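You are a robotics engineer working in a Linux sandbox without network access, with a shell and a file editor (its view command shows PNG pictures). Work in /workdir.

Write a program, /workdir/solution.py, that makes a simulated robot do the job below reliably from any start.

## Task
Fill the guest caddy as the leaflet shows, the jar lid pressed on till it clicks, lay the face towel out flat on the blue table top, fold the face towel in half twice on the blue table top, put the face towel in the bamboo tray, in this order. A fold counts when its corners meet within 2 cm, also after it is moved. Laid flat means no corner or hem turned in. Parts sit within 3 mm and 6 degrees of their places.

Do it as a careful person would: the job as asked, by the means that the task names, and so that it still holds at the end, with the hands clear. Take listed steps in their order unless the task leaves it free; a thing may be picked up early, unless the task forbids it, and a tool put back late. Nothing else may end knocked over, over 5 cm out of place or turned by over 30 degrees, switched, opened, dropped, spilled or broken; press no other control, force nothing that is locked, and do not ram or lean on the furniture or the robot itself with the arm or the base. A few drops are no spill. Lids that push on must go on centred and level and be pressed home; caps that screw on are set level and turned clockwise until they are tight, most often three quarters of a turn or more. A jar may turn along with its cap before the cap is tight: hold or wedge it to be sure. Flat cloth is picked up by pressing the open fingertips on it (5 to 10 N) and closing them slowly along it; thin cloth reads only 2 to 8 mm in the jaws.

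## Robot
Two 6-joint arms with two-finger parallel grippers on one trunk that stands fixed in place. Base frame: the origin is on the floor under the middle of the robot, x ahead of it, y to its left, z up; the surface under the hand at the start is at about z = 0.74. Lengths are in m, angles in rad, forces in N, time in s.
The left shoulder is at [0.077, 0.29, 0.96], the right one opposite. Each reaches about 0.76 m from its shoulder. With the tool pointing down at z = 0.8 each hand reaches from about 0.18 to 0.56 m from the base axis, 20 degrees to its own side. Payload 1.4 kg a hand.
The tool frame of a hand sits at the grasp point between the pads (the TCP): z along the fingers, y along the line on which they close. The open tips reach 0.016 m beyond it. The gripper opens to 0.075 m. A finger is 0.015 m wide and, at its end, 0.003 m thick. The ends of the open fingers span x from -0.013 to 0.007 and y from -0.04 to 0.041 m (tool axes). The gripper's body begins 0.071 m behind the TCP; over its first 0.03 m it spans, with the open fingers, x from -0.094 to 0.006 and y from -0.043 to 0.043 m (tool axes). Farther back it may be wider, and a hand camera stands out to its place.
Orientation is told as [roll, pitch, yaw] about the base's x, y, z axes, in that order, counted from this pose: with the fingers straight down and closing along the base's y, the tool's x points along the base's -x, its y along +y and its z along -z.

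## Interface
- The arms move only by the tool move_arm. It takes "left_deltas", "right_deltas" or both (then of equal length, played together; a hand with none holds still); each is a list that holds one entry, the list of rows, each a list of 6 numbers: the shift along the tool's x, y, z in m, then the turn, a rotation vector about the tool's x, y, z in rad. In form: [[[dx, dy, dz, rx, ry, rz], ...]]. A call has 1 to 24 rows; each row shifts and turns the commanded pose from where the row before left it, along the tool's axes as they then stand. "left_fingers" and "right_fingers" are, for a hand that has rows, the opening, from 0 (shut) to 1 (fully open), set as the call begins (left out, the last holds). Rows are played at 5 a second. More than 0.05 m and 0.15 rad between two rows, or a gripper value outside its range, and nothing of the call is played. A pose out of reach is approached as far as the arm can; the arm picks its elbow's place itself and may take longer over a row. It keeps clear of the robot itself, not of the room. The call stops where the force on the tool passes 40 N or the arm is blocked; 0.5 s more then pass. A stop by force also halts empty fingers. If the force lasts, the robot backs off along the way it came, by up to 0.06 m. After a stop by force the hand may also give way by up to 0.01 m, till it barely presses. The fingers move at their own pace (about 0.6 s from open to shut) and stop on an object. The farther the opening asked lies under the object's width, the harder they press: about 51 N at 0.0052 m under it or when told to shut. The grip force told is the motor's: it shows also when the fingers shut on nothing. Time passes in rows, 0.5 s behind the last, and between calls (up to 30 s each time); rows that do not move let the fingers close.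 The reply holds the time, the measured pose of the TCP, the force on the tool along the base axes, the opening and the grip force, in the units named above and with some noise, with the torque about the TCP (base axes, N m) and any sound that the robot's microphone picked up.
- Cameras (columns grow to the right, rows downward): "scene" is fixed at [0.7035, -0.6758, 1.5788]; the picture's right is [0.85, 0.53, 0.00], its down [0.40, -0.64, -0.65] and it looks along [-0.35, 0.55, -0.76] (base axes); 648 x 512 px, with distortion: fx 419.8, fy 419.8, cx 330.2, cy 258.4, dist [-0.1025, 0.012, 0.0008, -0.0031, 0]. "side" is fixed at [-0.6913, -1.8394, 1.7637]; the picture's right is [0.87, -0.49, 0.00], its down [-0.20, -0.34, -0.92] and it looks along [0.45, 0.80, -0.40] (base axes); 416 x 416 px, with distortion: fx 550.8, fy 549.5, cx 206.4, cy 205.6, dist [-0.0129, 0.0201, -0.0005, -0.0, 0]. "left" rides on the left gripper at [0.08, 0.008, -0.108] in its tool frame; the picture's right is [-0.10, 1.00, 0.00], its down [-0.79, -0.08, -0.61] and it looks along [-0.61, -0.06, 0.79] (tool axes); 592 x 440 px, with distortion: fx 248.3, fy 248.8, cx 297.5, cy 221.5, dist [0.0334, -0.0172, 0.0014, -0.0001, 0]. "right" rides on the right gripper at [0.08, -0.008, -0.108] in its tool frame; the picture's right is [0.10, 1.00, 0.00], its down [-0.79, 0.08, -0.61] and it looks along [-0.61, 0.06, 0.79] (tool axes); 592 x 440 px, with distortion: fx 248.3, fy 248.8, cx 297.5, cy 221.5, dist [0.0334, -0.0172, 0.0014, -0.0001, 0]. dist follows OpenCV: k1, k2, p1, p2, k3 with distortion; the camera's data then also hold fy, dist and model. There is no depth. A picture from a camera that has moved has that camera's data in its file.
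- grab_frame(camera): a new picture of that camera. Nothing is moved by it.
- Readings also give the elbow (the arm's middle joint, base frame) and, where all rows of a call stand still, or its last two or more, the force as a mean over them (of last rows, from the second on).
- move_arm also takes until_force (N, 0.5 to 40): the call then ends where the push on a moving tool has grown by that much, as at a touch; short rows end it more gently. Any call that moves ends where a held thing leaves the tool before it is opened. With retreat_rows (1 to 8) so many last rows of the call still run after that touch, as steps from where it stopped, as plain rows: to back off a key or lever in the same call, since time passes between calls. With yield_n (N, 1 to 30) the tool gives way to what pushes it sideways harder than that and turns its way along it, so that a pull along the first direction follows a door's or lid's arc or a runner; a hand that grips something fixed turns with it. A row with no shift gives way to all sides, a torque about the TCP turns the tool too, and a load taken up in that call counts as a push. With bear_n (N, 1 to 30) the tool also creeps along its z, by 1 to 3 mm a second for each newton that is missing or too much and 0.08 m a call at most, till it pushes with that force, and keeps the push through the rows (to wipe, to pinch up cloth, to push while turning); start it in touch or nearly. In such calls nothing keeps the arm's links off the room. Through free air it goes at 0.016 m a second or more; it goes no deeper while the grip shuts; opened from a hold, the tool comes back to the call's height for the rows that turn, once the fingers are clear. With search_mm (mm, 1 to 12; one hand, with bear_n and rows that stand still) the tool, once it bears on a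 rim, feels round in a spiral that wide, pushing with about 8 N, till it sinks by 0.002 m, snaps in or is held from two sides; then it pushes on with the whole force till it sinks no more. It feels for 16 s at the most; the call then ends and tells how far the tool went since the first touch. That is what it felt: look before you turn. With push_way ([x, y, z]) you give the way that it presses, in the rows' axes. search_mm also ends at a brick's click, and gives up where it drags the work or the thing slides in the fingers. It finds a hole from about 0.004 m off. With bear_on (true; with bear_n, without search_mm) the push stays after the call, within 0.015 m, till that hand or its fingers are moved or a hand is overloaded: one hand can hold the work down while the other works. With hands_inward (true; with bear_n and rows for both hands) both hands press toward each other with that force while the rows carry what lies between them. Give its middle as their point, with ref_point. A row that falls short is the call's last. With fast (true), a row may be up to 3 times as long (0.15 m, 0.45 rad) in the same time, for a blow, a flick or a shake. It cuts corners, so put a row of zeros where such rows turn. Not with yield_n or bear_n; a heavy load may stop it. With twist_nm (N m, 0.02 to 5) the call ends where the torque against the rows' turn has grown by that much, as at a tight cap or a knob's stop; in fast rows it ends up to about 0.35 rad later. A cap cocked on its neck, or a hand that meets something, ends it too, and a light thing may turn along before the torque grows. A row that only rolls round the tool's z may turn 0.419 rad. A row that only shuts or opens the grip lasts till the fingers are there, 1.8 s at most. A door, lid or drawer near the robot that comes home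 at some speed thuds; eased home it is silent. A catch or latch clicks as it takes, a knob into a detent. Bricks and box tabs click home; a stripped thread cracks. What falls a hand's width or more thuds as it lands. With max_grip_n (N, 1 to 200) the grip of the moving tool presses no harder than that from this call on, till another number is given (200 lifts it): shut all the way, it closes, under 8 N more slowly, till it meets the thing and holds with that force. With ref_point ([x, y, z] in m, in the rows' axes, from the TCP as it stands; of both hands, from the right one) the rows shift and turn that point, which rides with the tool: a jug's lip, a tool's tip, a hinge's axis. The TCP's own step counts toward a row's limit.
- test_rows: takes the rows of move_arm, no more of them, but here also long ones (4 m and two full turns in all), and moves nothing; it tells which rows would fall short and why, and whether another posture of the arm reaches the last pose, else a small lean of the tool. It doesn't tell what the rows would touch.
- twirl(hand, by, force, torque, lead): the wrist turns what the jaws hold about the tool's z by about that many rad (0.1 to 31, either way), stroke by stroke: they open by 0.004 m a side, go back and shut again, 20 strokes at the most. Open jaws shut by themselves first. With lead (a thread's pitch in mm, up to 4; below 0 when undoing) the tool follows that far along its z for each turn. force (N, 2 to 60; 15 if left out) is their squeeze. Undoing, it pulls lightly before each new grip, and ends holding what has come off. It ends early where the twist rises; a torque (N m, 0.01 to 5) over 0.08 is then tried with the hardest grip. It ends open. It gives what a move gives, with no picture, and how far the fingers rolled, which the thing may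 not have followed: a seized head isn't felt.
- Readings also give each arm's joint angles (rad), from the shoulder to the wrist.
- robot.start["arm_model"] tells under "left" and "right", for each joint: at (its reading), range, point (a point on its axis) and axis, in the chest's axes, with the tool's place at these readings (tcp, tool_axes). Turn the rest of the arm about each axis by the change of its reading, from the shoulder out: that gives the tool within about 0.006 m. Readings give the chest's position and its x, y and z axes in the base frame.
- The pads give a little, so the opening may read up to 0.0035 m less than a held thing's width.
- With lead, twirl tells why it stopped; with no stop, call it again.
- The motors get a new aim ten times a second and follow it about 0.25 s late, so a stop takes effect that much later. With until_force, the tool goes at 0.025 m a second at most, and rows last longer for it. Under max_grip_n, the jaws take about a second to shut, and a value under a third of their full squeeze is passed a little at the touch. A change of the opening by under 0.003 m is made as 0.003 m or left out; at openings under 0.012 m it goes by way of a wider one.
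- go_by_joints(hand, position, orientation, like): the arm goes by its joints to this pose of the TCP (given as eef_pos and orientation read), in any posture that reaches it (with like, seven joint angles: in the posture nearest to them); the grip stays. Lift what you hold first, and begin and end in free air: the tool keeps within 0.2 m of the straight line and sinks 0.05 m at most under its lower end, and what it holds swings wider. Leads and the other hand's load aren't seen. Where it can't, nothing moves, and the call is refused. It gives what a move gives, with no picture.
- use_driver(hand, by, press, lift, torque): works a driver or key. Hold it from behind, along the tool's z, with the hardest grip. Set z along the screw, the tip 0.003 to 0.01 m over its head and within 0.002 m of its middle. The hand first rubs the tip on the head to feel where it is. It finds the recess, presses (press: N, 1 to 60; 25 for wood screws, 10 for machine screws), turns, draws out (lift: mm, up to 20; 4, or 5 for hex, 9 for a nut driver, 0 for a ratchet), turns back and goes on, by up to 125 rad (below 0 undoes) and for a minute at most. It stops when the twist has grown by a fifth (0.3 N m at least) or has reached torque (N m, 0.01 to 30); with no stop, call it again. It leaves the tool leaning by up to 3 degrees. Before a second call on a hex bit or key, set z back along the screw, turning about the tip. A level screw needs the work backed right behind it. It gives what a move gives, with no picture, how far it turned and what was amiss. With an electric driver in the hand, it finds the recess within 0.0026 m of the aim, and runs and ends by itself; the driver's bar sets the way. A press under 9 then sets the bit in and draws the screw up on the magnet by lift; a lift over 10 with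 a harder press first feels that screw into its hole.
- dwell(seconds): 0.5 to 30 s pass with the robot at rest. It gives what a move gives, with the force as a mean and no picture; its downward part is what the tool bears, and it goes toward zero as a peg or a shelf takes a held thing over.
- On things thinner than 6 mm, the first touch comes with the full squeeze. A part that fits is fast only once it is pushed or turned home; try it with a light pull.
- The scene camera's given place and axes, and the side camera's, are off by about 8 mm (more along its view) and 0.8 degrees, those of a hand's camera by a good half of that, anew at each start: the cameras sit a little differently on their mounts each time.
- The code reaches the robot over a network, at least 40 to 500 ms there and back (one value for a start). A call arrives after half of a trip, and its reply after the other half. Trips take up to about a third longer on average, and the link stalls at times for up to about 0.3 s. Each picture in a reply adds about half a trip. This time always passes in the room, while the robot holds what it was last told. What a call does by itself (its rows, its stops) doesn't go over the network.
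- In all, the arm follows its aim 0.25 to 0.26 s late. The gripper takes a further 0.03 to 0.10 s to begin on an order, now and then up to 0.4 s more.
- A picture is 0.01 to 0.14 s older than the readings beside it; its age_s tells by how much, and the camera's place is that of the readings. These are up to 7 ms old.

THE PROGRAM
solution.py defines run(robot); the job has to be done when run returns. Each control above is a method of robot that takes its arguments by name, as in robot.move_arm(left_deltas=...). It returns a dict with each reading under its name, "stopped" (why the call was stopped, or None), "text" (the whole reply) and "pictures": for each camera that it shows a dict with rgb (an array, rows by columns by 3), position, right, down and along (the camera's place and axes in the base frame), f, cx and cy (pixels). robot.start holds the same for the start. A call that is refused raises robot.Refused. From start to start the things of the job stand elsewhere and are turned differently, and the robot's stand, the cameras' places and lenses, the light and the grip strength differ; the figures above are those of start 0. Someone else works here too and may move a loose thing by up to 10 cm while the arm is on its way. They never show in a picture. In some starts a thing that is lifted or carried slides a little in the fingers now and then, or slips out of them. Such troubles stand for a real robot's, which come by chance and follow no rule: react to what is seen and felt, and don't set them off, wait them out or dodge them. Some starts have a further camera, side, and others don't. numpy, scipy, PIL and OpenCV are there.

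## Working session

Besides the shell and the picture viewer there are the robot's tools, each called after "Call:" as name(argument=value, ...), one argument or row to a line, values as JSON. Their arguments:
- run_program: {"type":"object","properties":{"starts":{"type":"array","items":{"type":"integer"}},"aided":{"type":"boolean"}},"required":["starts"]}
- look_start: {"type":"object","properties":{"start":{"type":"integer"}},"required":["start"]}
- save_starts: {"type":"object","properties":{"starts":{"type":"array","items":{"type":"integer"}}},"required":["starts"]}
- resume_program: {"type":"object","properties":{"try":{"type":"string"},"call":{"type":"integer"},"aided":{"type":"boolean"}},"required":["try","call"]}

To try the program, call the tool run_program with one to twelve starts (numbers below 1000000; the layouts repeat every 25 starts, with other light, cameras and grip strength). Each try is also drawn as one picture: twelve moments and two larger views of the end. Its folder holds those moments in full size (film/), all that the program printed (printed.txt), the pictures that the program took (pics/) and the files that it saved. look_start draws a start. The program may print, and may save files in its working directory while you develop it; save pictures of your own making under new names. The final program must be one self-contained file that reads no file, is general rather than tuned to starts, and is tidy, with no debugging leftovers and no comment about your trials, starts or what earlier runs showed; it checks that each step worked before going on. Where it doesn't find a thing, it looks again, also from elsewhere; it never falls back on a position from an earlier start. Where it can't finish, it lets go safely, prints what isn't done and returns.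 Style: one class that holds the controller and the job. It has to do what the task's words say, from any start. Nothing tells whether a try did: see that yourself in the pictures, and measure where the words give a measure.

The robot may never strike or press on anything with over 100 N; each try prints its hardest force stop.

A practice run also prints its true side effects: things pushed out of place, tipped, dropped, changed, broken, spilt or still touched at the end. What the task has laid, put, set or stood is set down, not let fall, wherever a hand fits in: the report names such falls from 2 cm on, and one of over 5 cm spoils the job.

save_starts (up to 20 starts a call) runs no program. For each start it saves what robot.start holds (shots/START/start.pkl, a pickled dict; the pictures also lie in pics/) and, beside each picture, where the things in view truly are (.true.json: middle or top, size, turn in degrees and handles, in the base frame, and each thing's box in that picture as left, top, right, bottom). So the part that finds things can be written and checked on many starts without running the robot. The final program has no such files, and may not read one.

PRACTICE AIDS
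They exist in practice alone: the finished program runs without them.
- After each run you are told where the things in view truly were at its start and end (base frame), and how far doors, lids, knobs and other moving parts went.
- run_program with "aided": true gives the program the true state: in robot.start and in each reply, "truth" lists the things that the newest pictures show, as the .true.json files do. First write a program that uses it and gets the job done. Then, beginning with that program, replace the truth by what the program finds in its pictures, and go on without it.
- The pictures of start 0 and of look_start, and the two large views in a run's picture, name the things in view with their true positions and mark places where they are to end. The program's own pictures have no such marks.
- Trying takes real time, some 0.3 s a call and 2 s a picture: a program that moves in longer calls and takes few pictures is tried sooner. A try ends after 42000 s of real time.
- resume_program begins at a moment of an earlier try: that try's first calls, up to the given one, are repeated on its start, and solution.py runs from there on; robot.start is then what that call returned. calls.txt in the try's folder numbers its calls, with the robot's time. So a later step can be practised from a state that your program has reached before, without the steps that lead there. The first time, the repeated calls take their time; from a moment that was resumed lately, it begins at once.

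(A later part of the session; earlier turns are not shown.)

Call:
run_program(
  starts=[706,715,726,731,740,751,756,765,776,781,790,801],
  aided=true,
)

```text
start 706: the program ran to its end; ended at 970 s after 501 calls; force stops 0; side effects: none; picture: runs/080_start706/film.png
truly, at the start (base frame, m): tooth mug middle [0.426, 0.553, 0.782], turned 162.0 degrees; balm jar middle [0.328, 0.45, 0.767], turned 18.0 degrees; soap dish middle [0.294, 0.345, 0.753], turned 9.0 degrees; lotion bottle middle [0.255, 0.212, 0.784], turned -48.0 degrees; guest soap middle [0.259, 0.562, 0.751], turned 3.0 degrees; jar lid middle [0.385, 0.342, 0.747], turned -173.0 degrees; face towel middle [0.525, -0.006, 0.761], its own corners [[0.555, 0.11, 0.743], [0.57, -0.038, 0.743], [0.578, -0.097, 0.748], [0.406, 0.057, 0.749]], 33% lying open; blue table top top [0.58, 0.03, 0.74], turned -90.0 degrees; bamboo tray top [0.405, -0.32, 0.745], turned -90.0 degrees; bamboo tray middle [0.405, -0.32, 0.751], turned -90.0 degrees; guest caddy middle [0.48, 0.34, 0.751], turned -90.0 degrees
truly, at the end (base frame, m): tooth mug middle [0.426, 0.553, 0.782], turned 162.0 degrees; balm jar middle [0.328, 0.45, 0.767], turned 18.0 degrees; soap dish middle [0.294, 0.345, 0.753], turned 9.0 degrees; lotion bottle middle [0.255, 0.212, 0.784], turned -48.0 degrees; guest soap middle [0.259, 0.562, 0.751], turned 3.0 degrees; jar lid middle [0.385, 0.342, 0.747], turned -173.0 degrees; face towel middle [0.415, -0.058, 0.753], its own corners [[0.384, 0.044, 0.746], [0.255, -0.17, 0.758], [0.345, -0.03, 0.745], [0.583, 0.025, 0.749]], 44% lying open; bamboo tray top [0.405, -0.32, 0.745], turned -90.0 degrees; bamboo tray middle [0.405, -0.32, 0.751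], turned -90.0 degrees; guest caddy middle [0.48, 0.34, 0.751], turned -90.0 degrees; leaflet middle [0.671, 0.307, 0.873], turned -93.0 degrees
Towel: a layer of the towel has slipped out
Towel: right hand out of reach, approached as far as the arm can
                                            ^^^^^^^^^^^^^^^^^^^^^^^^^^
SystemError: limit

start 715: the program ran to its end; ended at 1061 s after 499 calls; force stops 0; side effects: none; picture: runs/080_start715/film.png
truly, at the start (base frame, m): tooth mug middle [0.229, 0.433, 0.782], turned -3.0 degrees; balm jar middle [0.325, 0.409, 0.767], turned -77.0 degrees; soap dish middle [0.297, 0.264, 0.753], turned -113.0 degrees; lotion bottle middle [0.22, 0.306, 0.784], turned -90.0 degrees; guest soap middle [0.224, 0.524, 0.751], turned -160.0 degrees; jar lid middle [0.389, 0.57, 0.747], turned -75.0 degrees; face towel middle [0.419, 0.001, 0.76], its own corners [[0.451, 0.113, 0.743], [0.476, -0.032, 0.743], [0.484, -0.084, 0.749], [0.282, 0.04, 0.748]], 35% lying open; blue table top top [0.53, 0.03, 0.74], turned -90.0 degrees; bamboo tray top [0.355, -0.32, 0.745], turned -90.0 degrees; guest caddy middle [0.43, 0.34, 0.751], turned -90.0 degrees; bamboo tray middle [0.355, -0.32, 0.751], turned -90.0 degrees
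truly, at the end (base frame, m): tooth mug middle [0.229, 0.433, 0.782], turned -3.0 degrees; balm jar middle [0.325, 0.409, 0.767], turned -77.0 degrees; soap dish middle [0.297, 0.264, 0.753], turned -113.0 degrees; lotion bottle middle [0.22, 0.306, 0.784], turned -90.0 degrees; guest soap middle [0.224, 0.524, 0.751], turned -160.0 degrees; jar lid middle [0.389, 0.57, 0.747], turned -75.0 degrees; face towel middle [0.36, -0.323, 0.757], its own corners [[0.298, -0.396, 0.752], [0.303, -0.402, 0.755], [0.316, -0.403, 0.769], [0.306, -0.394, 0.748]], 28% lying open; blue table top top [0.53, 0.03, 0.74], turned -90.0 degrees; bamboo tray top [0.355, -0.32, 0.745], turned -90.0 degrees; bamboo tray middle [0.355, -0.32, 0.751], turned -90.0 degrees; guest caddy middle [0.43, 0.34, 0.751], turned -90.0 degrees; leaflet middle [0.688, 0.349, 0.873], turned -107.0 degrees

start 726: the program ran to its end; ended at 1091 s after 592 calls; force stops 0; side effects: none; picture: runs/080_start726/film.png
truly, at the start (base frame, m): tooth mug middle [0.414, 0.314, 0.782], turned -97.0 degrees; balm jar middle [0.3, 0.327, 0.767], turned -106.0 degrees; soap dish middle [0.385, 0.088, 0.753], turned -152.0 degrees; lotion bottle middle [0.445, 0.168, 0.784], turned -90.0 degrees; guest soap middle [0.39, 0.394, 0.751], turned -112.0 degrees; jar lid middle [0.341, 0.194, 0.747], turned -49.0 degrees; face towel middle [0.512, -0.199, 0.762], its own corners [[0.58, -0.107, 0.743], [0.553, -0.245, 0.743], [0.546, -0.296, 0.744], [0.394, -0.121, 0.749]], 31% lying open; blue table top top [0.63, -0.12, 0.74], turned -90.0 degrees; bamboo tray top [0.455, -0.47, 0.745], turned -90.0 degrees; guest caddy middle [0.53, 0.19, 0.751], turned -90.0 degrees
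truly, at the end (base frame, m): tooth mug middle [0.414, 0.314, 0.782], turned -97.0 degrees; balm jar middle [0.3, 0.327, 0.767], turned -106.0 degrees; soap dish middle [0.385, 0.088, 0.753], turned -152.0 degrees; lotion bottle middle [0.445, 0.168, 0.784], turned -90.0 degrees; guest soap middle [0.39, 0.394, 0.751], turned -112.0 degrees; jar lid middle [0.341, 0.194, 0.747], turned -49.0 degrees; face towel middle [0.463, -0.469, 0.758], its own corners [[0.391, -0.54, 0.749], [0.411, -0.544, 0.749], [0.404, -0.537, 0.748], [0.417, -0.548, 0.77]], 28% lying open; blue table top top [0.63, -0.12, 0.74], turned -90.0 degrees; bamboo tray top [0.455, -0.47, 0.745], turned -90.0 degrees; bamboo tray middle [0.455, -0.47, 0.751], turned -90.0 degrees; guest caddy middle [0.53, 0.19, 0.751], turned -90.0 degrees
                                            ^^^^^^^^^^^^^^^^^^^^^^^^^^
SystemError: limit

start 731: the program ran to its end; ended at 1027 s after 518 calls; force stops 0; side effects: none; picture: runs/080_start731/film.png
truly, at the start (base frame, m): tooth mug middle [0.426, 0.554, 0.782], turned 162.0 degrees; balm jar middle [0.328, 0.45, 0.767], turned 18.0 degrees; soap dish middle [0.294, 0.345, 0.753], turned 9.0 degrees; lotion bottle middle [0.255, 0.212, 0.784], turned -48.0 degrees; guest soap middle [0.258, 0.562, 0.751], turned 3.0 degrees; jar lid middle [0.385, 0.342, 0.747], turned -173.0 degrees; face towel middle [0.525, -0.006, 0.761], its own corners [[0.555, 0.11, 0.743], [0.57, -0.038, 0.743], [0.578, -0.097, 0.748], [0.406, 0.057, 0.749]], 33% lying open; blue table top top [0.58, 0.03, 0.74], turned -90.0 degrees; bamboo tray top [0.405, -0.32, 0.745], turned -90.0 degrees; guest caddy middle [0.48, 0.34, 0.751], turned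 -90.0 degrees; bamboo tray middle [0.405, -0.32, 0.751], turned -90.0 degrees; leaflet middle [0.671, 0.308, 0.873], turned -93.0 degrees
truly, at the end (base frame, m): tooth mug middle [0.426, 0.554, 0.782], turned 162.0 degrees; balm jar middle [0.328, 0.45, 0.767], turned 18.0 degrees; soap dish middle [0.294, 0.345, 0.753], turned 9.0 degrees; lotion bottle middle [0.255, 0.212, 0.784], turned -48.0 degrees; guest soap middle [0.258, 0.562, 0.751], turned 3.0 degrees; jar lid middle [0.385, 0.342, 0.747], turned -173.0 degrees; face towel middle [0.364, -0.054, 0.751], its own corners [[0.383, -0.144, 0.744], [0.431, -0.083, 0.748], [0.445, 0.106, 0.745], [0.394, 0.051, 0.748]], 42% lying open; blue table top top [0.58, 0.03, 0.74], turned -90.0 degrees; bamboo tray top [0.405, -0.32, 0.745], turned -90.0 degrees; bamboo tray middle [0.405, -0.32, 0.751], turned -90.0 degrees; guest caddy middle [0.48, 0.34, 0.751], turned -90.0 degrees; leaflet middle [0.671, 0.308, 0.873], turned -93.0 degrees
                                            ^^^^^^^^^^^^^^^^^^^^^^^^^^
SystemError: limit

start 740: the program ran to its end; ended at 951 s after 461 calls; force stops 0; side effects: none; picture: runs/080_start740/film.png
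truly, at the start (base frame, m): tooth mug middle [0.229, 0.432, 0.782], turned -3.0 degrees; balm jar middle [0.325, 0.409, 0.767], turned -77.0 degrees; soap dish middle [0.297, 0.264, 0.753], turned -113.0 degrees; lotion bottle middle [0.22, 0.306, 0.784], turned -90.0 degrees; guest soap middle [0.224, 0.524, 0.751], turned -160.0 degrees; jar lid middle [0.39, 0.57, 0.747], turned -75.0 degrees; face towel middle [0.419, 0.001, 0.76], its own corners [[0.451, 0.113, 0.743], [0.476, -0.032, 0.743], [0.484, -0.084, 0.749], [0.282, 0.04, 0.748]], 35% lying open; blue table top top [0.53, 0.03, 0.74], turned -90.0 degrees; bamboo tray top [0.355, -0.32, 0.745], turned -90.0 degrees; guest caddy middle [0.43, 0.34, 0.751], turned -90.0 degrees; bamboo tray middle [0.355, -0.32, 0.751], turned -90.0 degrees
truly, at the end (base frame, m): tooth mug middle [0.229, 0.432, 0.782], turned -3.0 degrees; balm jar middle [0.325, 0.409, 0.767], turned -77.0 degrees; soap dish middle [0.297, 0.264, 0.753], turned -113.0 degrees; lotion bottle middle [0.22, 0.306, 0.784], turned -90.0 degrees; guest soap middle [0.224, 0.524, 0.751], turned -160.0 degrees; jar lid middle [0.39, 0.57, 0.747], turned -75.0 degrees; face towel middle [0.38, -0.044, 0.754], its own corners [[0.253, 0.101, 0.789], [0.466, -0.035, 0.743], [0.494, -0.151, 0.743], [0.403, -0.133, 0.771]], 39% lying open; blue table top top [0.53, 0.03, 0.74], turned -90.0 degrees; bamboo tray top [0.355, -0.32, 0.745], turned -90.0 degrees; bamboo tray middle [0.355, -0.32, 0.751], turned -90.0 degrees; guest caddy middle [0.43, 0.34, 0.751], turned -90.0 degrees
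Towel: the towel is not where it was seen
                                            ^^^^^^^^^^^^^^^^^^^^^^^^^^
SystemError: limit

start 751: the program ran to its end; ended at 978 s after 542 calls; force stops 0; side effects: none; picture: runs/080_start751/film.png
truly, at the start (base frame, m): tooth mug middle [0.414, 0.314, 0.782], turned -97.0 degrees; balm jar middle [0.301, 0.327, 0.767], turned -106.0 degrees; soap dish middle [0.385, 0.088, 0.753], turned -152.0 degrees; lotion bottle middle [0.445, 0.168, 0.784], turned -90.0 degrees; guest soap middle [0.39, 0.394, 0.751], turned -112.0 degrees; jar lid middle [0.341, 0.194, 0.747], turned -49.0 degrees; face towel middle [0.511, -0.2, 0.762], its own corners [[0.58, -0.107, 0.743], [0.553, -0.245, 0.743], [0.546, -0.296, 0.744], [0.394, -0.121, 0.749]], 31% lying open; blue table top top [0.63, -0.12, 0.74], turned -90.0 degrees; bamboo tray top [0.455, -0.47, 0.745], turned -90.0 degrees; guest caddy middle [0.53, 0.19, 0.751], turned -90.0 degrees; bamboo tray middle [0.455, -0.47, 0.751], turned -90.0 degrees
truly, at the end (base frame, m): tooth mug middle [0.414, 0.314, 0.782], turned -97.0 degrees; balm jar middle [0.301, 0.327, 0.767], turned -106.0 degrees; soap dish middle [0.385, 0.088, 0.753], turned -152.0 degrees; lotion bottle middle [0.445, 0.168, 0.784], turned -90.0 degrees; guest soap middle [0.39, 0.394, 0.751], turned -112.0 degrees; jar lid middle [0.341, 0.194, 0.747], turned -49.0 degrees; face towel middle [0.447, -0.137, 0.743], its own corners [[0.581, 0.02, 0.743], [0.289, -0.002, 0.743], [0.309, -0.291, 0.744], [0.601, -0.276, 0.747]], 99% lying open; blue table top top [0.63, -0.12, 0.74], turned -90.0 degrees; bamboo tray top [0.455, -0.47, 0.745], turned -90.0 degrees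; bamboo tray middle [0.455, -0.47, 0.751], turned -90.0 degrees; guest caddy middle [0.53, 0.19, 0.751], turned -90.0 degrees
Towel: the towel is not where it was seen
                                            ^^^^^^^^^^^^^^^^^^^^^^^^^^
SystemError: limit

start 756: the program ran to its end; ended at 1052 s after 538 calls; force stops 0; side effects: none; picture: runs/080_start756/film.png
truly, at the start (base frame, m): tooth mug middle [0.426, 0.554, 0.782], turned 162.0 degrees; balm jar middle [0.328, 0.45, 0.767], turned 18.0 degrees; soap dish middle [0.294, 0.345, 0.753], turned 9.0 degrees; lotion bottle middle [0.255, 0.212, 0.784], turned -48.0 degrees; guest soap middle [0.258, 0.562, 0.751], turned 3.0 degrees; jar lid middle [0.385, 0.342, 0.747], turned -173.0 degrees; face towel middle [0.525, -0.006, 0.761], its own corners [[0.555, 0.11, 0.743], [0.57, -0.038, 0.743], [0.578, -0.097, 0.748], [0.406, 0.057, 0.749]], 33% lying open; blue table top top [0.58, 0.03, 0.74], turned -90.0 degrees; bamboo tray top [0.405, -0.32, 0.745], turned -90.0 degrees; bamboo tray middle [0.405, -0.32, 0.751], turned -90.0 degrees; guest caddy middle [0.48, 0.34, 0.751], turned -90.0 degrees
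truly, at the end (base frame, m): tooth mug middle [0.426, 0.554, 0.782], turned 162.0 degrees; balm jar middle [0.328, 0.45, 0.767], turned 18.0 degrees; soap dish middle [0.294, 0.345, 0.753], turned 9.0 degrees; lotion bottle middle [0.255, 0.212, 0.784], turned -48.0 degrees; guest soap middle [0.258, 0.562, 0.751], turned 3.0 degrees; jar lid middle [0.385, 0.342, 0.747], turned -173.0 degrees; face towel middle [0.402, -0.319, 0.757], its own corners [[0.36, -0.399, 0.771], [0.353, -0.385, 0.748], [0.344, -0.397, 0.75], [0.345, -0.403, 0.754]], 28% lying open; blue table top top [0.58, 0.03, 0.74], turned -90.0 degrees; bamboo tray top [0.405, -0.322, 0.745], turned -89.0 degrees; bamboo tray middle [0.405, -0.322, 0.751], turned -89.0 degrees; guest caddy middle [0.48, 0.34, 0.751], turned -90.0 degrees; leaflet middle [0.671, 0.308, 0.873], turned -93.0 degrees

start 765: the program ran to its end; ended at 1010 s after 439 calls; force stops 0; side effects: none; picture: runs/080_start765/film.png
truly, at the start (base frame, m): tooth mug middle [0.229, 0.432, 0.782], turned -3.0 degrees; balm jar middle [0.325, 0.409, 0.767], turned -77.0 degrees; soap dish middle [0.297, 0.264, 0.753], turned -113.0 degrees; lotion bottle middle [0.22, 0.306, 0.784], turned -90.0 degrees; guest soap middle [0.224, 0.524, 0.751], turned -160.0 degrees; jar lid middle [0.39, 0.57, 0.747], turned -75.0 degrees; face towel middle [0.419, 0.001, 0.76], its own corners [[0.451, 0.113, 0.743], [0.476, -0.032, 0.743], [0.484, -0.084, 0.749], [0.282, 0.04, 0.748]], 35% lying open; blue table top top [0.53, 0.03, 0.74], turned -90.0 degrees; bamboo tray top [0.355, -0.32, 0.745], turned -90.0 degrees; guest caddy middle [0.43, 0.34, 0.751], turned -90.0 degrees; bamboo tray middle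 [0.355, -0.32, 0.751], turned -90.0 degrees
truly, at the end (base frame, m): tooth mug middle [0.229, 0.432, 0.782], turned -3.0 degrees; balm jar middle [0.325, 0.409, 0.767], turned -77.0 degrees; soap dish middle [0.297, 0.264, 0.753], turned -113.0 degrees; lotion bottle middle [0.22, 0.306, 0.784], turned -90.0 degrees; guest soap middle [0.224, 0.524, 0.751], turned -160.0 degrees; jar lid middle [0.39, 0.57, 0.747], turned -75.0 degrees; face towel middle [0.356, -0.317, 0.758], its own corners [[0.3, -0.388, 0.753], [0.299, -0.382, 0.748], [0.301, -0.39, 0.785], [0.287, -0.39, 0.757]], 28% lying open; blue table top top [0.53, 0.03, 0.74], turned -90.0 degrees; bamboo tray top [0.355, -0.32, 0.745], turned -90.0 degrees; bamboo tray middle [0.355, -0.32, 0.751], turned -90.0 degrees; guest caddy middle [0.43, 0.34, 0.751], turned -90.0 degrees; leaflet middle [0.688, 0.348, 0.873], turned -107.0 degrees
Towel: the towel is not where it was seen

start 776: the program ran to its end; ended at 958 s after 450 calls; force stops 0; side effects: none; picture: runs/080_start776/film.png
truly, at the start (base frame, m): tooth mug middle [0.414, 0.314, 0.782], turned -97.0 degrees; balm jar middle [0.3, 0.327, 0.767], turned -106.0 degrees; soap dish middle [0.385, 0.088, 0.753], turned -152.0 degrees; lotion bottle middle [0.445, 0.168, 0.784], turned -90.0 degrees; guest soap middle [0.39, 0.394, 0.751], turned -112.0 degrees; jar lid middle [0.341, 0.194, 0.747], turned -49.0 degrees; face towel middle [0.512, -0.199, 0.762], its own corners [[0.58, -0.107, 0.743], [0.553, -0.245, 0.743], [0.546, -0.296, 0.744], [0.394, -0.121, 0.749]], 31% lying open; blue table top top [0.63, -0.12, 0.74], turned -90.0 degrees; bamboo tray top [0.455, -0.47, 0.745], turned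 -90.0 degrees; guest caddy middle [0.53, 0.19, 0.751], turned -90.0 degrees; bamboo tray middle [0.455, -0.47, 0.751], turned -90.0 degrees
truly, at the end (base frame, m): tooth mug middle [0.443, 0.241, 0.782], turned -97.0 degrees; balm jar middle [0.3, 0.327, 0.767], turned -106.0 degrees; soap dish middle [0.385, 0.088, 0.753], turned -152.0 degrees; lotion bottle middle [0.445, 0.168, 0.784], turned -90.0 degrees; guest soap middle [0.39, 0.394, 0.751], turned -112.0 degrees; jar lid middle [0.341, 0.194, 0.747], turned -49.0 degrees; face towel middle [0.384, -0.141, 0.75], its own corners [[0.505, -0.182, 0.743], [0.418, -0.083, 0.743], [0.479, -0.085, 0.764], [0.312, -0.288, 0.754]], 47% lying open; blue table top top [0.63, -0.12, 0.74], turned -90.0 degrees; bamboo tray top [0.455, -0.47, 0.745], turned -90.0 degrees; bamboo tray middle [0.455, -0.47, 0.751], turned -90.0 degrees; guest caddy middle [0.53, 0.19, 0.751], turned -90.0 degrees
                                            ^^^^^^^^^^^^^^^^^^^^^^^^^^
SystemError: limit

start 781: the program ran to its end; ended at 991 s after 452 calls; force stops 0; side effects: none; picture: runs/080_start781/film.png
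truly, at the start (base frame, m): tooth mug middle [0.426, 0.554, 0.782], turned 162.0 degrees; balm jar middle [0.328, 0.45, 0.767], turned 18.0 degrees; soap dish middle [0.294, 0.345, 0.753], turned 9.0 degrees; lotion bottle middle [0.255, 0.212, 0.784], turned -48.0 degrees; guest soap middle [0.258, 0.562, 0.751], turned 3.0 degrees; jar lid middle [0.385, 0.342, 0.747], turned -173.0 degrees; face towel middle [0.525, -0.006, 0.761], its own corners [[0.555, 0.11, 0.743], [0.57, -0.038, 0.743], [0.578, -0.097, 0.748], [0.406, 0.057, 0.749]], 33% lying open; bamboo tray top [0.405, -0.32, 0.745], turned -90.0 degrees; guest caddy middle [0.48, 0.34, 0.751], turned -90.0 degrees; leaflet middle [0.671, 0.308, 0.873], turned -93.0 degrees; bamboo tray middle [0.405, -0.32, 0.751], turned -90.0 degrees
truly, at the end (base frame, m): tooth mug middle [0.426, 0.554, 0.782], turned 162.0 degrees; balm jar middle [0.328, 0.45, 0.767], turned 18.0 degrees; soap dish middle [0.294, 0.345, 0.753], turned 9.0 degrees; lotion bottle middle [0.255, 0.212, 0.784], turned -48.0 degrees; guest soap middle [0.258, 0.562, 0.751], turned 3.0 degrees; jar lid middle [0.385, 0.342, 0.747], turned -173.0 degrees; face towel middle [0.333, -0.01, 0.749], its own corners [[0.366, 0.068, 0.747], [0.246, -0.185, 0.743], [0.502, -0.062, 0.743], [0.377, 0.113, 0.743]], 62% lying open; blue table top top [0.58, 0.03, 0.74], turned -90.0 degrees; bamboo tray top [0.405, -0.32, 0.745], turned -90.0 degrees; bamboo tray middle [0.405, -0.32, 0.751], turned -90.0 degrees; guest caddy middle [0.48, 0.34, 0.751], turned -90.0 degrees
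                                            ^^^^^^^^^^^^^^^^^^^^^^^^^^
SystemError: limit

start 790: the program ran to its end; ended at 961 s after 469 calls; force stops 0; side effects: none; picture: runs/080_start790/film.png
truly, at the start (base frame, m): tooth mug middle [0.229, 0.433, 0.782], turned -3.0 degrees; balm jar middle [0.325, 0.409, 0.767], turned -77.0 degrees; soap dish middle [0.297, 0.264, 0.753], turned -113.0 degrees; lotion bottle middle [0.22, 0.306, 0.784], turned -90.0 degrees; guest soap middle [0.224, 0.524, 0.751], turned -160.0 degrees; jar lid middle [0.389, 0.57, 0.747], turned -75.0 degrees; face towel middle [0.419, 0.001, 0.76], its own corners [[0.451, 0.113, 0.743], [0.476, -0.032, 0.743], [0.484, -0.084, 0.749], [0.282, 0.04, 0.748]], 35% lying open; blue table top top [0.53, 0.03, 0.74], turned -90.0 degrees; bamboo tray top [0.355, -0.32, 0.745], turned -90.0 degrees; guest caddy middle [0.43, 0.34, 0.751], turned -90.0 degrees; bamboo tray middle [0.355, -0.32, 0.751], turned -90.0 degrees; leaflet middle [0.688, 0.349, 0.873], turned -107.0 degrees
truly, at the end (base frame, m): tooth mug middle [0.229, 0.433, 0.782], turned -3.0 degrees; balm jar middle [0.325, 0.409, 0.767], turned -77.0 degrees; soap dish middle [0.297, 0.264, 0.753], turned -113.0 degrees; lotion bottle middle [0.22, 0.306, 0.784], turned -90.0 degrees; jar lid middle [0.389, 0.57, 0.747], turned -75.0 degrees; face towel middle [0.414, -0.031, 0.743], its own corners [[0.28, 0.12, 0.748], [0.253, -0.156, 0.757], [0.54, -0.195, 0.745], [0.566, 0.098, 0.764]], 99% lying open; blue table top top [0.53, 0.03, 0.74], turned -90.0 degrees; bamboo tray top [0.355, -0.32, 0.745], turned -90.0 degrees; bamboo tray middle [0.355, -0.32, 0.751], turned -90.0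 degrees; guest caddy middle [0.43, 0.34, 0.751], turned -90.0 degrees
                                            ^^^^^^^^^^^^^^^^^^^^^^^^^^
SystemError: limit

start 801: the program ran to its end; ended at 1046 s after 518 calls; force stops 0; side effects: none; picture: runs/080_start801/film.png
truly, at the start (base frame, m): tooth mug middle [0.414, 0.314, 0.782], turned -97.0 degrees; balm jar middle [0.3, 0.327, 0.767], turned -106.0 degrees; soap dish middle [0.385, 0.088, 0.753], turned -152.0 degrees; lotion bottle middle [0.445, 0.168, 0.784], turned -90.0 degrees; guest soap middle [0.39, 0.394, 0.751], turned -112.0 degrees; jar lid middle [0.341, 0.194, 0.747], turned -49.0 degrees; face towel middle [0.512, -0.199, 0.762], its own corners [[0.58, -0.107, 0.743], [0.553, -0.245, 0.743], [0.546, -0.296, 0.744], [0.394, -0.121, 0.749]], 31% lying open; blue table top top [0.63, -0.12, 0.74], turned -90.0 degrees; bamboo tray top [0.455, -0.47, 0.745], turned -90.0 degrees; bamboo tray middle [0.455, -0.47, 0.751], turned -90.0 degrees; guest caddy middle [0.53, 0.19, 0.751], turned -90.0 degrees
truly, at the end (base frame, m): tooth mug middle [0.414, 0.314, 0.782], turned -97.0 degrees; balm jar middle [0.3, 0.327, 0.767], turned -106.0 degrees; soap dish middle [0.385, 0.088, 0.753], turned -152.0 degrees; lotion bottle middle [0.445, 0.168, 0.784], turned -90.0 degrees; guest soap middle [0.39, 0.394, 0.751], turned -112.0 degrees; jar lid middle [0.341, 0.194, 0.747], turned -49.0 degrees; face towel middle [0.462, -0.465, 0.758], its own corners [[0.4, -0.537, 0.752], [0.386, -0.537, 0.756], [0.415, -0.543, 0.765], [0.404, -0.528, 0.748]], 27% lying open; blue table top top [0.63, -0.12, 0.74], turned -90.0 degrees; bamboo tray top [0.455, -0.47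, 0.745], turned -90.0 degrees; bamboo tray middle [0.455, -0.47, 0.751], turned -90.0 degrees; guest caddy middle [0.53, 0.19, 0.751], turned -90.0 degrees
Towel: left hand out of reach, approached as far as the arm can
```

```bash
cd /workdir/dev; python g4.py 080 | cut -c1-220; ./seq.sh 080 | sed 's/down@[0-9]*([0-9.]*) //g'
```

```text
706@248 0.05 sk  0 off[-4,-4] j3.8,3.8 R[8,5]     L[6,1]     | S0/62 j4.9 (20,[[8,4,8],[5,-15,3]],[3,8,15,23]) g3 | 0.3 j7.8 (27,[[8,-7,12],[4,-19,-1]],[215,225,242,255]) g
715@426 0.05 sk -6 off[2,-2]  j3.7,3.7 R[1,-5]    L[4,-5]    | S0/62 j3.9 (16,[[2,1,-5],[-6,-5,10]],[3,8,15,23]) g15 | 0.3 j9.7 (19,[[2,8,9],[-8,-3,10]],[3,7,10,24]) g18
726@68  0.05 sk  1 off[3,0]   j3.8,3.8 R[8,2]     L[7,5]     | S0/62 j4.6 (21,[[7,8,3],[2,-8,12]],[3,7,14,22]) g23 | 0.3 j9.5 (20,[[7,5,8],[-3,-11,9]],[3,8,10,22]) g24
726@518 0.05 sk  0 off[-2,-3] j3.8,3.8 R[14,9]    L[-5,10]   | S0/50 j4.2 (28,[[14,11,11],[10,-10,18]],[4,3,13,27]) g35 | 0.3 j8.8 (27,[[7,3,11],[7,-13,13]],[3,4,4,25]) g
731@228 0.05 sk -8 off[0,-1]  j3.9,4.2 R[-9,-12]  L[9,-15]   | S4/50 j4.4 (30,[[-9,-12,-20],[-13,1,15]],[4,8,15,21]) g31
740@127 0.05 sk  1 off[1,1]   j4.0,4.0 R[5,0]     L[4,-1]    | S0/50 j3.6 (201,[[5,1,37],[9,-12,186]],[3,6,7,3]) g
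740@403 0.05 sk  1 off[-2,0]  j4.0,4.7 R[5,-15]   L[23,-14] 
751@278 0.05 sk  2 off[-1,0]  j3.4,3.6 R[-2,-14]  L[12,-10]  | S0/62 j4.4 (26,[[-1,-5,-15],[-13,-25,-7]],[3,9,14,25]) g19 | 0.3 j8.8 (25,[[-5,-7,-10],[-13,-24,-9]],[3,7,10,22]) g17
756@311 0.05 sk -5 off[0,0]   j3.6,3.9 R[5,-4]    L[10,-10]  | S4/50 j8.1 (18,[[4,-1,-9],[-3,-11,5]],[3,11,19,23]) g19 | 0.3 j9.6 (21,[[6,6,6],[-14,-20,-9]],[3,9,18,24]) g13
790@116 0.05 sk -9 off[4,-1]  j3.7,4.0 R[4,-8]    L[8,-5]    | S4/50 j10.5 (14,[[6,-1,-5],[-5,-9,5]],[3,9,21,26]) g12 | 0.3 j9.0 (15,[[5,1,5],[-7,-13,1]],[3,7,11,27]) g14
715@104 0.1 sk  0 off[-1,-2] j4.3,4.0 R[7,-4]    L[1,-3]    | S0/50 j3.6 (38,[[6,7,2],[-3,-15,22]],[3,7,15,21]) g9
726@280 0.1 sk 10 off[-6,2]  j3.8,3.8 R[7,7]     L[-2,5]    | S0/62 j4.2 (21,[[7,9,13],[7,-2,16]],[3,6,10,28]) g18 | 0.3 j9.1 (25,[[1,2,13],[0,-7,15]],[3,9,13,30]) g
731@105 0.1 sk -3 off[4,-1]  j3.6,3.9 R[6,-3]    L[7,-3]    | S0/62 j4.7 (35,[[6,1,6],[-2,-30,5]],[3,8,22,20]) g37
731@352 0.1 sk -1 off[0,-4]  j3.9,3.9 R[3,-4]    L[9,-7]    | S4/50 j3.4 (31,[[3,-4,-12],[-3,8,24]],[3,8,18,21]) g30
731@475 0.1 sk -2 off[2,1]   j3.9,3.9 R[-9,-18]  L[15,-13] 
740@250 0.1 sk -6 off[3,-3]  j4.3,4.0 R[4,-2]    L[4,-7]    | S4/50 j8.6 (19,[[4,-2,-6],[-1,-13,6]],[3,10,17,30]) g17 | 0.3 j9.4 (15,[[5,1,-1],[-4,-13,2]],[3,9,12,24]) g16
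756@75  0.1 sk -4 off[1,-3]  j3.9,3.9 R[10,-4]   L[10,-5]   | S0/50 j4.2 (25,[[10,5,-12],[-5,-14,5]],[3,6,17,33]) g
756@463 0.1 sk -8 off[2,-5]  j3.9,3.9 R[6,-6]    L[7,-7]    | S0/50 j4.9 (29,[[7,1,-8],[-5,-5,20]],[3,8,17,51]) g27 | 0.3 j9.4 (20,[[12,18,14],[-9,-8,7]],[3,5,9,26]) g19
781@219 0.1 sk -1 off[2,-3]  j3.9,3.9 R[6,-2]    L[8,-7]    | S0/50 j4.2 (18,[[5,7,-1],[-2,-6,11]],[3,8,14,21]) g15 | 0.3 j8.1 (17,[[6,14,14],[-9,-10,4]],[3,8,13,22]) g16
781@365 0.1 sk -6 off[2,-5]  j3.9,3.6 R[11,10]   L[-9,7]    | S0/50 j3.9 (35,[[11,15,18],[11,-7,28]],[3,4,22,30]) g
801@440 0.1 sk  2 off[-4,-3] j3.8,2.9 R[8,2]     L[8,-1]    | S0/50 j5.1 (28,[[8,7,5],[2,-14,14]],[3,8,19,22]) g28 | 0.3 j9.3 (30,[[9,9,15],[-4,-18,11]],[3,7,11,20]) g30
706@69  0.2 sk -6 off[-2,-4] j3.8,3.2 R[9,-2]    L[12,-2]   | S0/50 j4.1 (18,[[9,12,2],[-2,-6,10]],[3,7,11,23]) g19 | 0.3 j8.7 (21,[[11,18,13],[-10,-10,4]],[3,8,13,22]) g18
706@412 0.2 sk  0 off[-1,-1] j3.8,3.8 R[8,4]     L[4,1]     | S0/62 j4.1 (24,[[8,10,14],[4,-5,19]],[3,5,16,21]) g25 | 0.3 j8.4 (31,[[13,18,20],[4,-2,24]],[3,5,18,13]) g
715@229 0.2 sk  0 off[-1,-3] j4.6,3.7 R[10,15]   L[-13,16] 
751@66  0.2 sk -3 off[0,2]   j3.6,3.8 R[3,2]     L[4,0]     | S0/50 j4.8 (24,[[4,-4,-3],[2,-12,12]],[3,8,28,23]) g25 | 0.3 j9.2 (23,[[7,6,4],[-6,-17,6]],[3,8,20,25]) g26
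756@200 0.2 sk -6 off[-2,-1] j3.9,3.9 R[5,-11]   L[10,-14] 
765@47  0.2 sk 10 off[-5,0]  j3.7,4.0 R[8,7]     L[11,4]    | S0/62 j5.0 (19,[[8,8,9],[7,-10,9]],[3,4,8,24]) g21 | 0.3 j8.5 (21,[[8,11,16],[2,-10,10]],[3,6,7,25]) g22
765@203 0.2 sk  1 off[-5,-2] j4.0,4.0 R[5,0]     L[5,-4]    | S0/50 j3.7 (202,[[7,8,24],[10,-6,196]],[3,6,9,6]) g
765@367 0.2 sk -2 off[3,1]   j4.0,4.5 R[9,0]     L[-1,-2]   | S4/50 j8.3 (18,[[8,5,4],[0,-13,5]],[3,8,15,22]) g18 | 0.3 j8.8 (14,[[6,8,8],[1,-12,2]],[3,8,12,40]) g20
776@179 0.2 sk -3 off[-1,1]  j3.6,3.7 R[6,2]     L[6,-3]    | S0/50 j5.1 (18,[[5,-4,-4],[1,-5,13]],[3,8,22,24]) g18 | 0.3 j10.2 (18,[[5,-2,-1],[-5,-11,7]],[3,8,19,23]) g18
776@332 0.2 sk  3 off[-1,1]  j3.2,3.7 R[7,5]     L[4,0]     | S0/62 j4.3 (18,[[7,-1,3],[3,-11,7]],[3,8,14,20]) g21 | 0.3 j9.0 (26,[[9,3,14],[1,-15,9]],[3,9,11,20]) g
781@70  0.2 sk-10 off[3,-3]  j3.6,3.0 R[5,-7]    L[9,-8]    | S0/62 j4.2 (32,[[5,-7,-10],[-7,-31,-3]],[3,7,7,31]) g37
790@309 0.2 sk -2 off[0,-1]  j4.7,3.7 R[6,-6]    L[10,-7]   | S4/50 j7.7 (21,[[6,5,-5],[-3,-13,6]],[3,10,17,24]) g19 | 0.3 j9.6 (14,[[4,5,3],[-5,-11,3]],[3,7,12,28]) g17
706: lay@33(0.96) lay@57(1.0) f1@86(12,9,9,12) f2@108(w18) tray@133(w21) END(w21) tug@158(0.4) tug@182(0.35) lay@210(0.68) lay@237(0.99) f1@263(6,9,9,6) f2@285(w20) ! tray@311(w27) tug@352(0.35) lay@377(0.53) lay@401(1.0) f1@428(9,4,4,9) f2@450(w24) tray@480(w31) tug@501(0.44) 
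715: tug@39(0.41) lay@63(0.97) lay@93(1.0) f1@119(3,8,8,3) f2@139(w38) tug@161(0.38) lay@187(0.55) lay@218(1.0) f1@248(18,20,20,18) tug@280(0.32) lay@306(0.51) tug@332(0.41) lay@356(0.83) lay@387(0.98) lay@413(0.99) f1@443(5,6,6,5) f2@464(w16) tray@491(w19) END(w19) 
726: tug@35(0.72) lay@57(1.0) f1@83(9,8,8,9) f2@104(w21) tray@131(w20) END(w20) ! tug@142(0.27) tug@165(0.38) tug@187(0.47) lay@212(0.81) lay@241(0.84) lay@269(1.0) f1@299(5,5,10,10) f2@319(w21) tray@350(w25) tug@369(0.53) lay@393(0.83) lay@416(0.99) lay@446(0.87) lay@482(0.96) lay@508(0.99) f1@536(11,16,16,11) f2@561(w28) tray@592(w27) 
731: tug@35(0.45) lay@65(0.93) lay@92(1.0) f1@120(8,6,6,8) f2@142(w35) tug@166(0.4) lay@192(0.69) lay@217(0.99) f1@245(15,17,17,15) f2@269(w30) tug@289(0.45) lay@313(0.78) lay@341(1.0) f1@369(12,5,5,12) f2@392(w31) tug@413(0.56) lay@438(0.9) lay@464(1.0) f1@494(20,20,20,20) tug@518(0.42) 
740: tug@38(0.44) ! lay@60(0.46) lay@91(1.0) lay@116(1.0) f1@146(4,5,5,4) f2@167(w201) tug@190(0.36) lay@215(0.54) lay@239(1.0) f1@265(4,8,8,4) f2@287(w19) tray@312(w15) END(w15) tug@338(0.45) lay@364(0.58) lay@392(1.0) f1@418(27,16,16,27) tug@441(0.4) tug@461(0.39) 
751: tug@34(0.7) lay@56(1.0) f1@85(4,4,4,4) f2@105(w24) tray@130(w23) END(w23) tug@156(0.42) lay@180(0.65) lay@204(0.94) lay@245(0.9) lay@270(1.0) f1@294(14,16,16,14) f2@315(w26) tray@341(w25) END(w25) tug@366(0.44) ! lay@376(0.44) tug@403(0.45) tug@423(0.47) lay@458(0.73) lay@490(1.0) lay@517(1.0) lay@542(0.99) 
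756: lay@37(0.97) lay@63(0.99) f1@91(11,11,11,11) f2@111(w25) tug@133(0.47) lay@161(0.58) lay@189(1.0) f1@217(12,17,17,12) tug@240(0.4) lay@271(0.57) lay@298(1.0) f1@326(6,14,14,6) f2@353(w18) tray@378(w21) END(w21) tug@402(0.38) lay@425(0.57) lay@450(0.99) f1@480(10,8,8,10) f2@502(w29) tray@527(w20) END(w20) 
765: lay@37(0.99) f1@62(12,11,11,12) f2@82(w19) tray@107(w21) END(w21) tug@139(0.42) lay@160(0.88) lay@189(1.0) f1@220(6,6,5,5) f2@240(w202) tug@264(0.43) tug@288(0.7) ! lay@301(0.7) tug@331(0.56) lay@357(1.0) f1@382(9,9,2,2) f2@405(w18) tray@431(w14) END(w14) 
776: lay@39(0.57) lay@66(0.99) lay@102(1.0) lay@135(0.98) lay@168(1.0) f1@198(7,6,6,7) f2@217(w18) tray@242(w18) END(w18) tug@268(0.44) lay@294(0.6) lay@321(1.0) f1@347(9,4,4,9) f2@365(w18) tray@392(w26) tug@427(0.41) tug@450(0.47) 
781: lay@33(0.94) lay@59(0.99) f1@89(12,9,9,12) f2@111(w32) tug@133(0.52) tug@159(0.5) lay@180(0.78) lay@209(0.99) f1@236(6,11,11,6) f2@256(w18) tray@283(w17) END(w17) tug@307(0.49) tug@327(0.65) lay@352(0.98) f1@384(12,12,15,15) f2@406(w35) tug@429(0.64) lay@452(0.62) 
790: tug@39(0.43) lay@65(0.97) lay@106(1.0) f1@131(9,8,8,9) f2@154(w14) tray@181(w15) END(w15) tug@205(0.44) lay@268(0.76) lay@299(1.0) f1@324(8,13,13,8) f2@347(w21) tray@378(w14) END(w14) tug@402(0.44) lay@438(0.63) lay@469(0.99) 
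801: lay@44(0.54) lay@74(0.86) lay@99(0.88) tug@123(0.47) ! lay@150(0.44) lay@186(0.38) lay@226(0.53) tug@252(0.33) lay@275(0.37) lay@303(0.66) lay@331(0.98) lay@367(0.87) lay@396(0.88) lay@429(1.0) f1@459(8,8,8,8) f2@480(w28) tray@507(w30) END(w30) 
```

```bash
cd /workdir; ls; wc -l src/*.py; ls dev; cat dev/build.sh
```

```text
__pycache__
dev
pics
runs
shots
solution.py
src
start0
view
    29 src/00_head.py
   139 src/10_geom.py
   117 src/20_shapes.py
   318 src/30_vision.py
   260 src/35_cloth.py
   123 src/37_body.py
   219 src/50_core.py
   130 src/55_move.py
   138 src/57_plan.py
   133 src/60_find.py
   329 src/65_parts.py
   558 src/70_towel.py
    30 src/90_job.py
  2523 total
base.py
build.sh
cam.py
colstat.py
cs
do1.txt
do2.txt
do3.txt
do4.txt
do5.txt
do6.txt
do7.txt
do8.txt
drops.py
e1.py
e2.py
e3.py
e3x.py
ed.py
errm.py
f1p.py
f2.py
firsts.py
folds.py
g10.py
g2.py
g3.py
g4.py
g5.py
g6.py
g7.py
g8.py
g9.py
harness.py
hp.py
last.sh
lays.py
ld.py
lg.sh
lib.py
lk.py
looks_052.pkl
looks_053.pkl
looks_054.pkl
looks_055.pkl
mk_held.py
mk_looks.py
mk_tab.py
montage.py
pics.py
qc.py
qc_052.pkl
qc_053.pkl
qc_055.pkl
rf.sh
rh.sh
rr.sh
rs.py
rs2.py
see.sh
seq.sh
sights.py
sim.py
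smoke.py
snaps.sh
spy.py
src_050
src_054
src_055
src_056
src_057
src_066
src_071
src_073
src_075
src_079
src_old_api
stack.py
t_a.py
t_arms.py
t_ch.py
t_cl.py
t_cl2.py
t_cor.py
t_d30.py
t_d32.py
t_dry.py
t_err.py
t_ev.py
t_f1.py
t_f1s.py
t_f2.py
t_f3.py
t_fall.py
t_filt.py
t_fing.py
t_flat.py
t_flat2.py
t_flip.py
t_fric.py
t_full.py
t_h3.py
t_half.py
t_half2.py
t_half3.py
t_hang.py
t_heap.py
t_held.py
t_held2.py
t_held3.py
t_held4.py
t_hv.py
t_js.py
t_kp.py
t_lab.py
t_lag.py
t_lag2.py
t_lag3.py
t_lay.py
t_lay2.py
t_lays.py
t_leaf.py
t_looks.py
t_low.py
t_miss.py
t_near.py
t_ov.py
t_own.py
t_pe.py
t_pin.py
t_pj.py
t_plan.py
t_plan2.py
t_plan3.py
t_press.py
t_put.py
t_qc.py
t_raw.py
t_res.py
t_ridge.py
t_right.py
t_room.py
t_sc.py
t_scoop.py
t_seat.py
t_self.py
t_self2.py
t_self3.py
t_sh2.py
t_sh3.py
t_shape.py
t_side.py
t_slip.py
t_stack.py
t_steps.py
t_tm.py
t_top.py
t_tp.py
t_tr.py
t_tr2.py
t_trial.py
t_trial2.py
t_ts.py
t_tw.py
t_two.py
t_why.py
tt.py
v0.py
view
x1.py
x10.py
x11.py
x12.py
x13.py
x14.py
x2.py
x20.py
x21.py
x22.py
x23.py
x24.py
x25.py
x26.py
x27.py
x27r.py
x28r.py
x29r.py
x3.py
x30.py
x31r.py
x32.py
x33.py
x4.py
x5.py
x6.py
x7.py
x8.py
x9.py
xc.py
xr.py
xt.py
xw.py
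#!/bin/bash
# usage: build.sh [experiment files...]; with none: the clean solution
cd /workdir
if [ $# -eq 0 ]; then cat src/*.py > solution.py; else cat src/*.py dev/harness.py "$@" > solution.py; fi
python -m py_compile solution.py && wc -l solution.py
```

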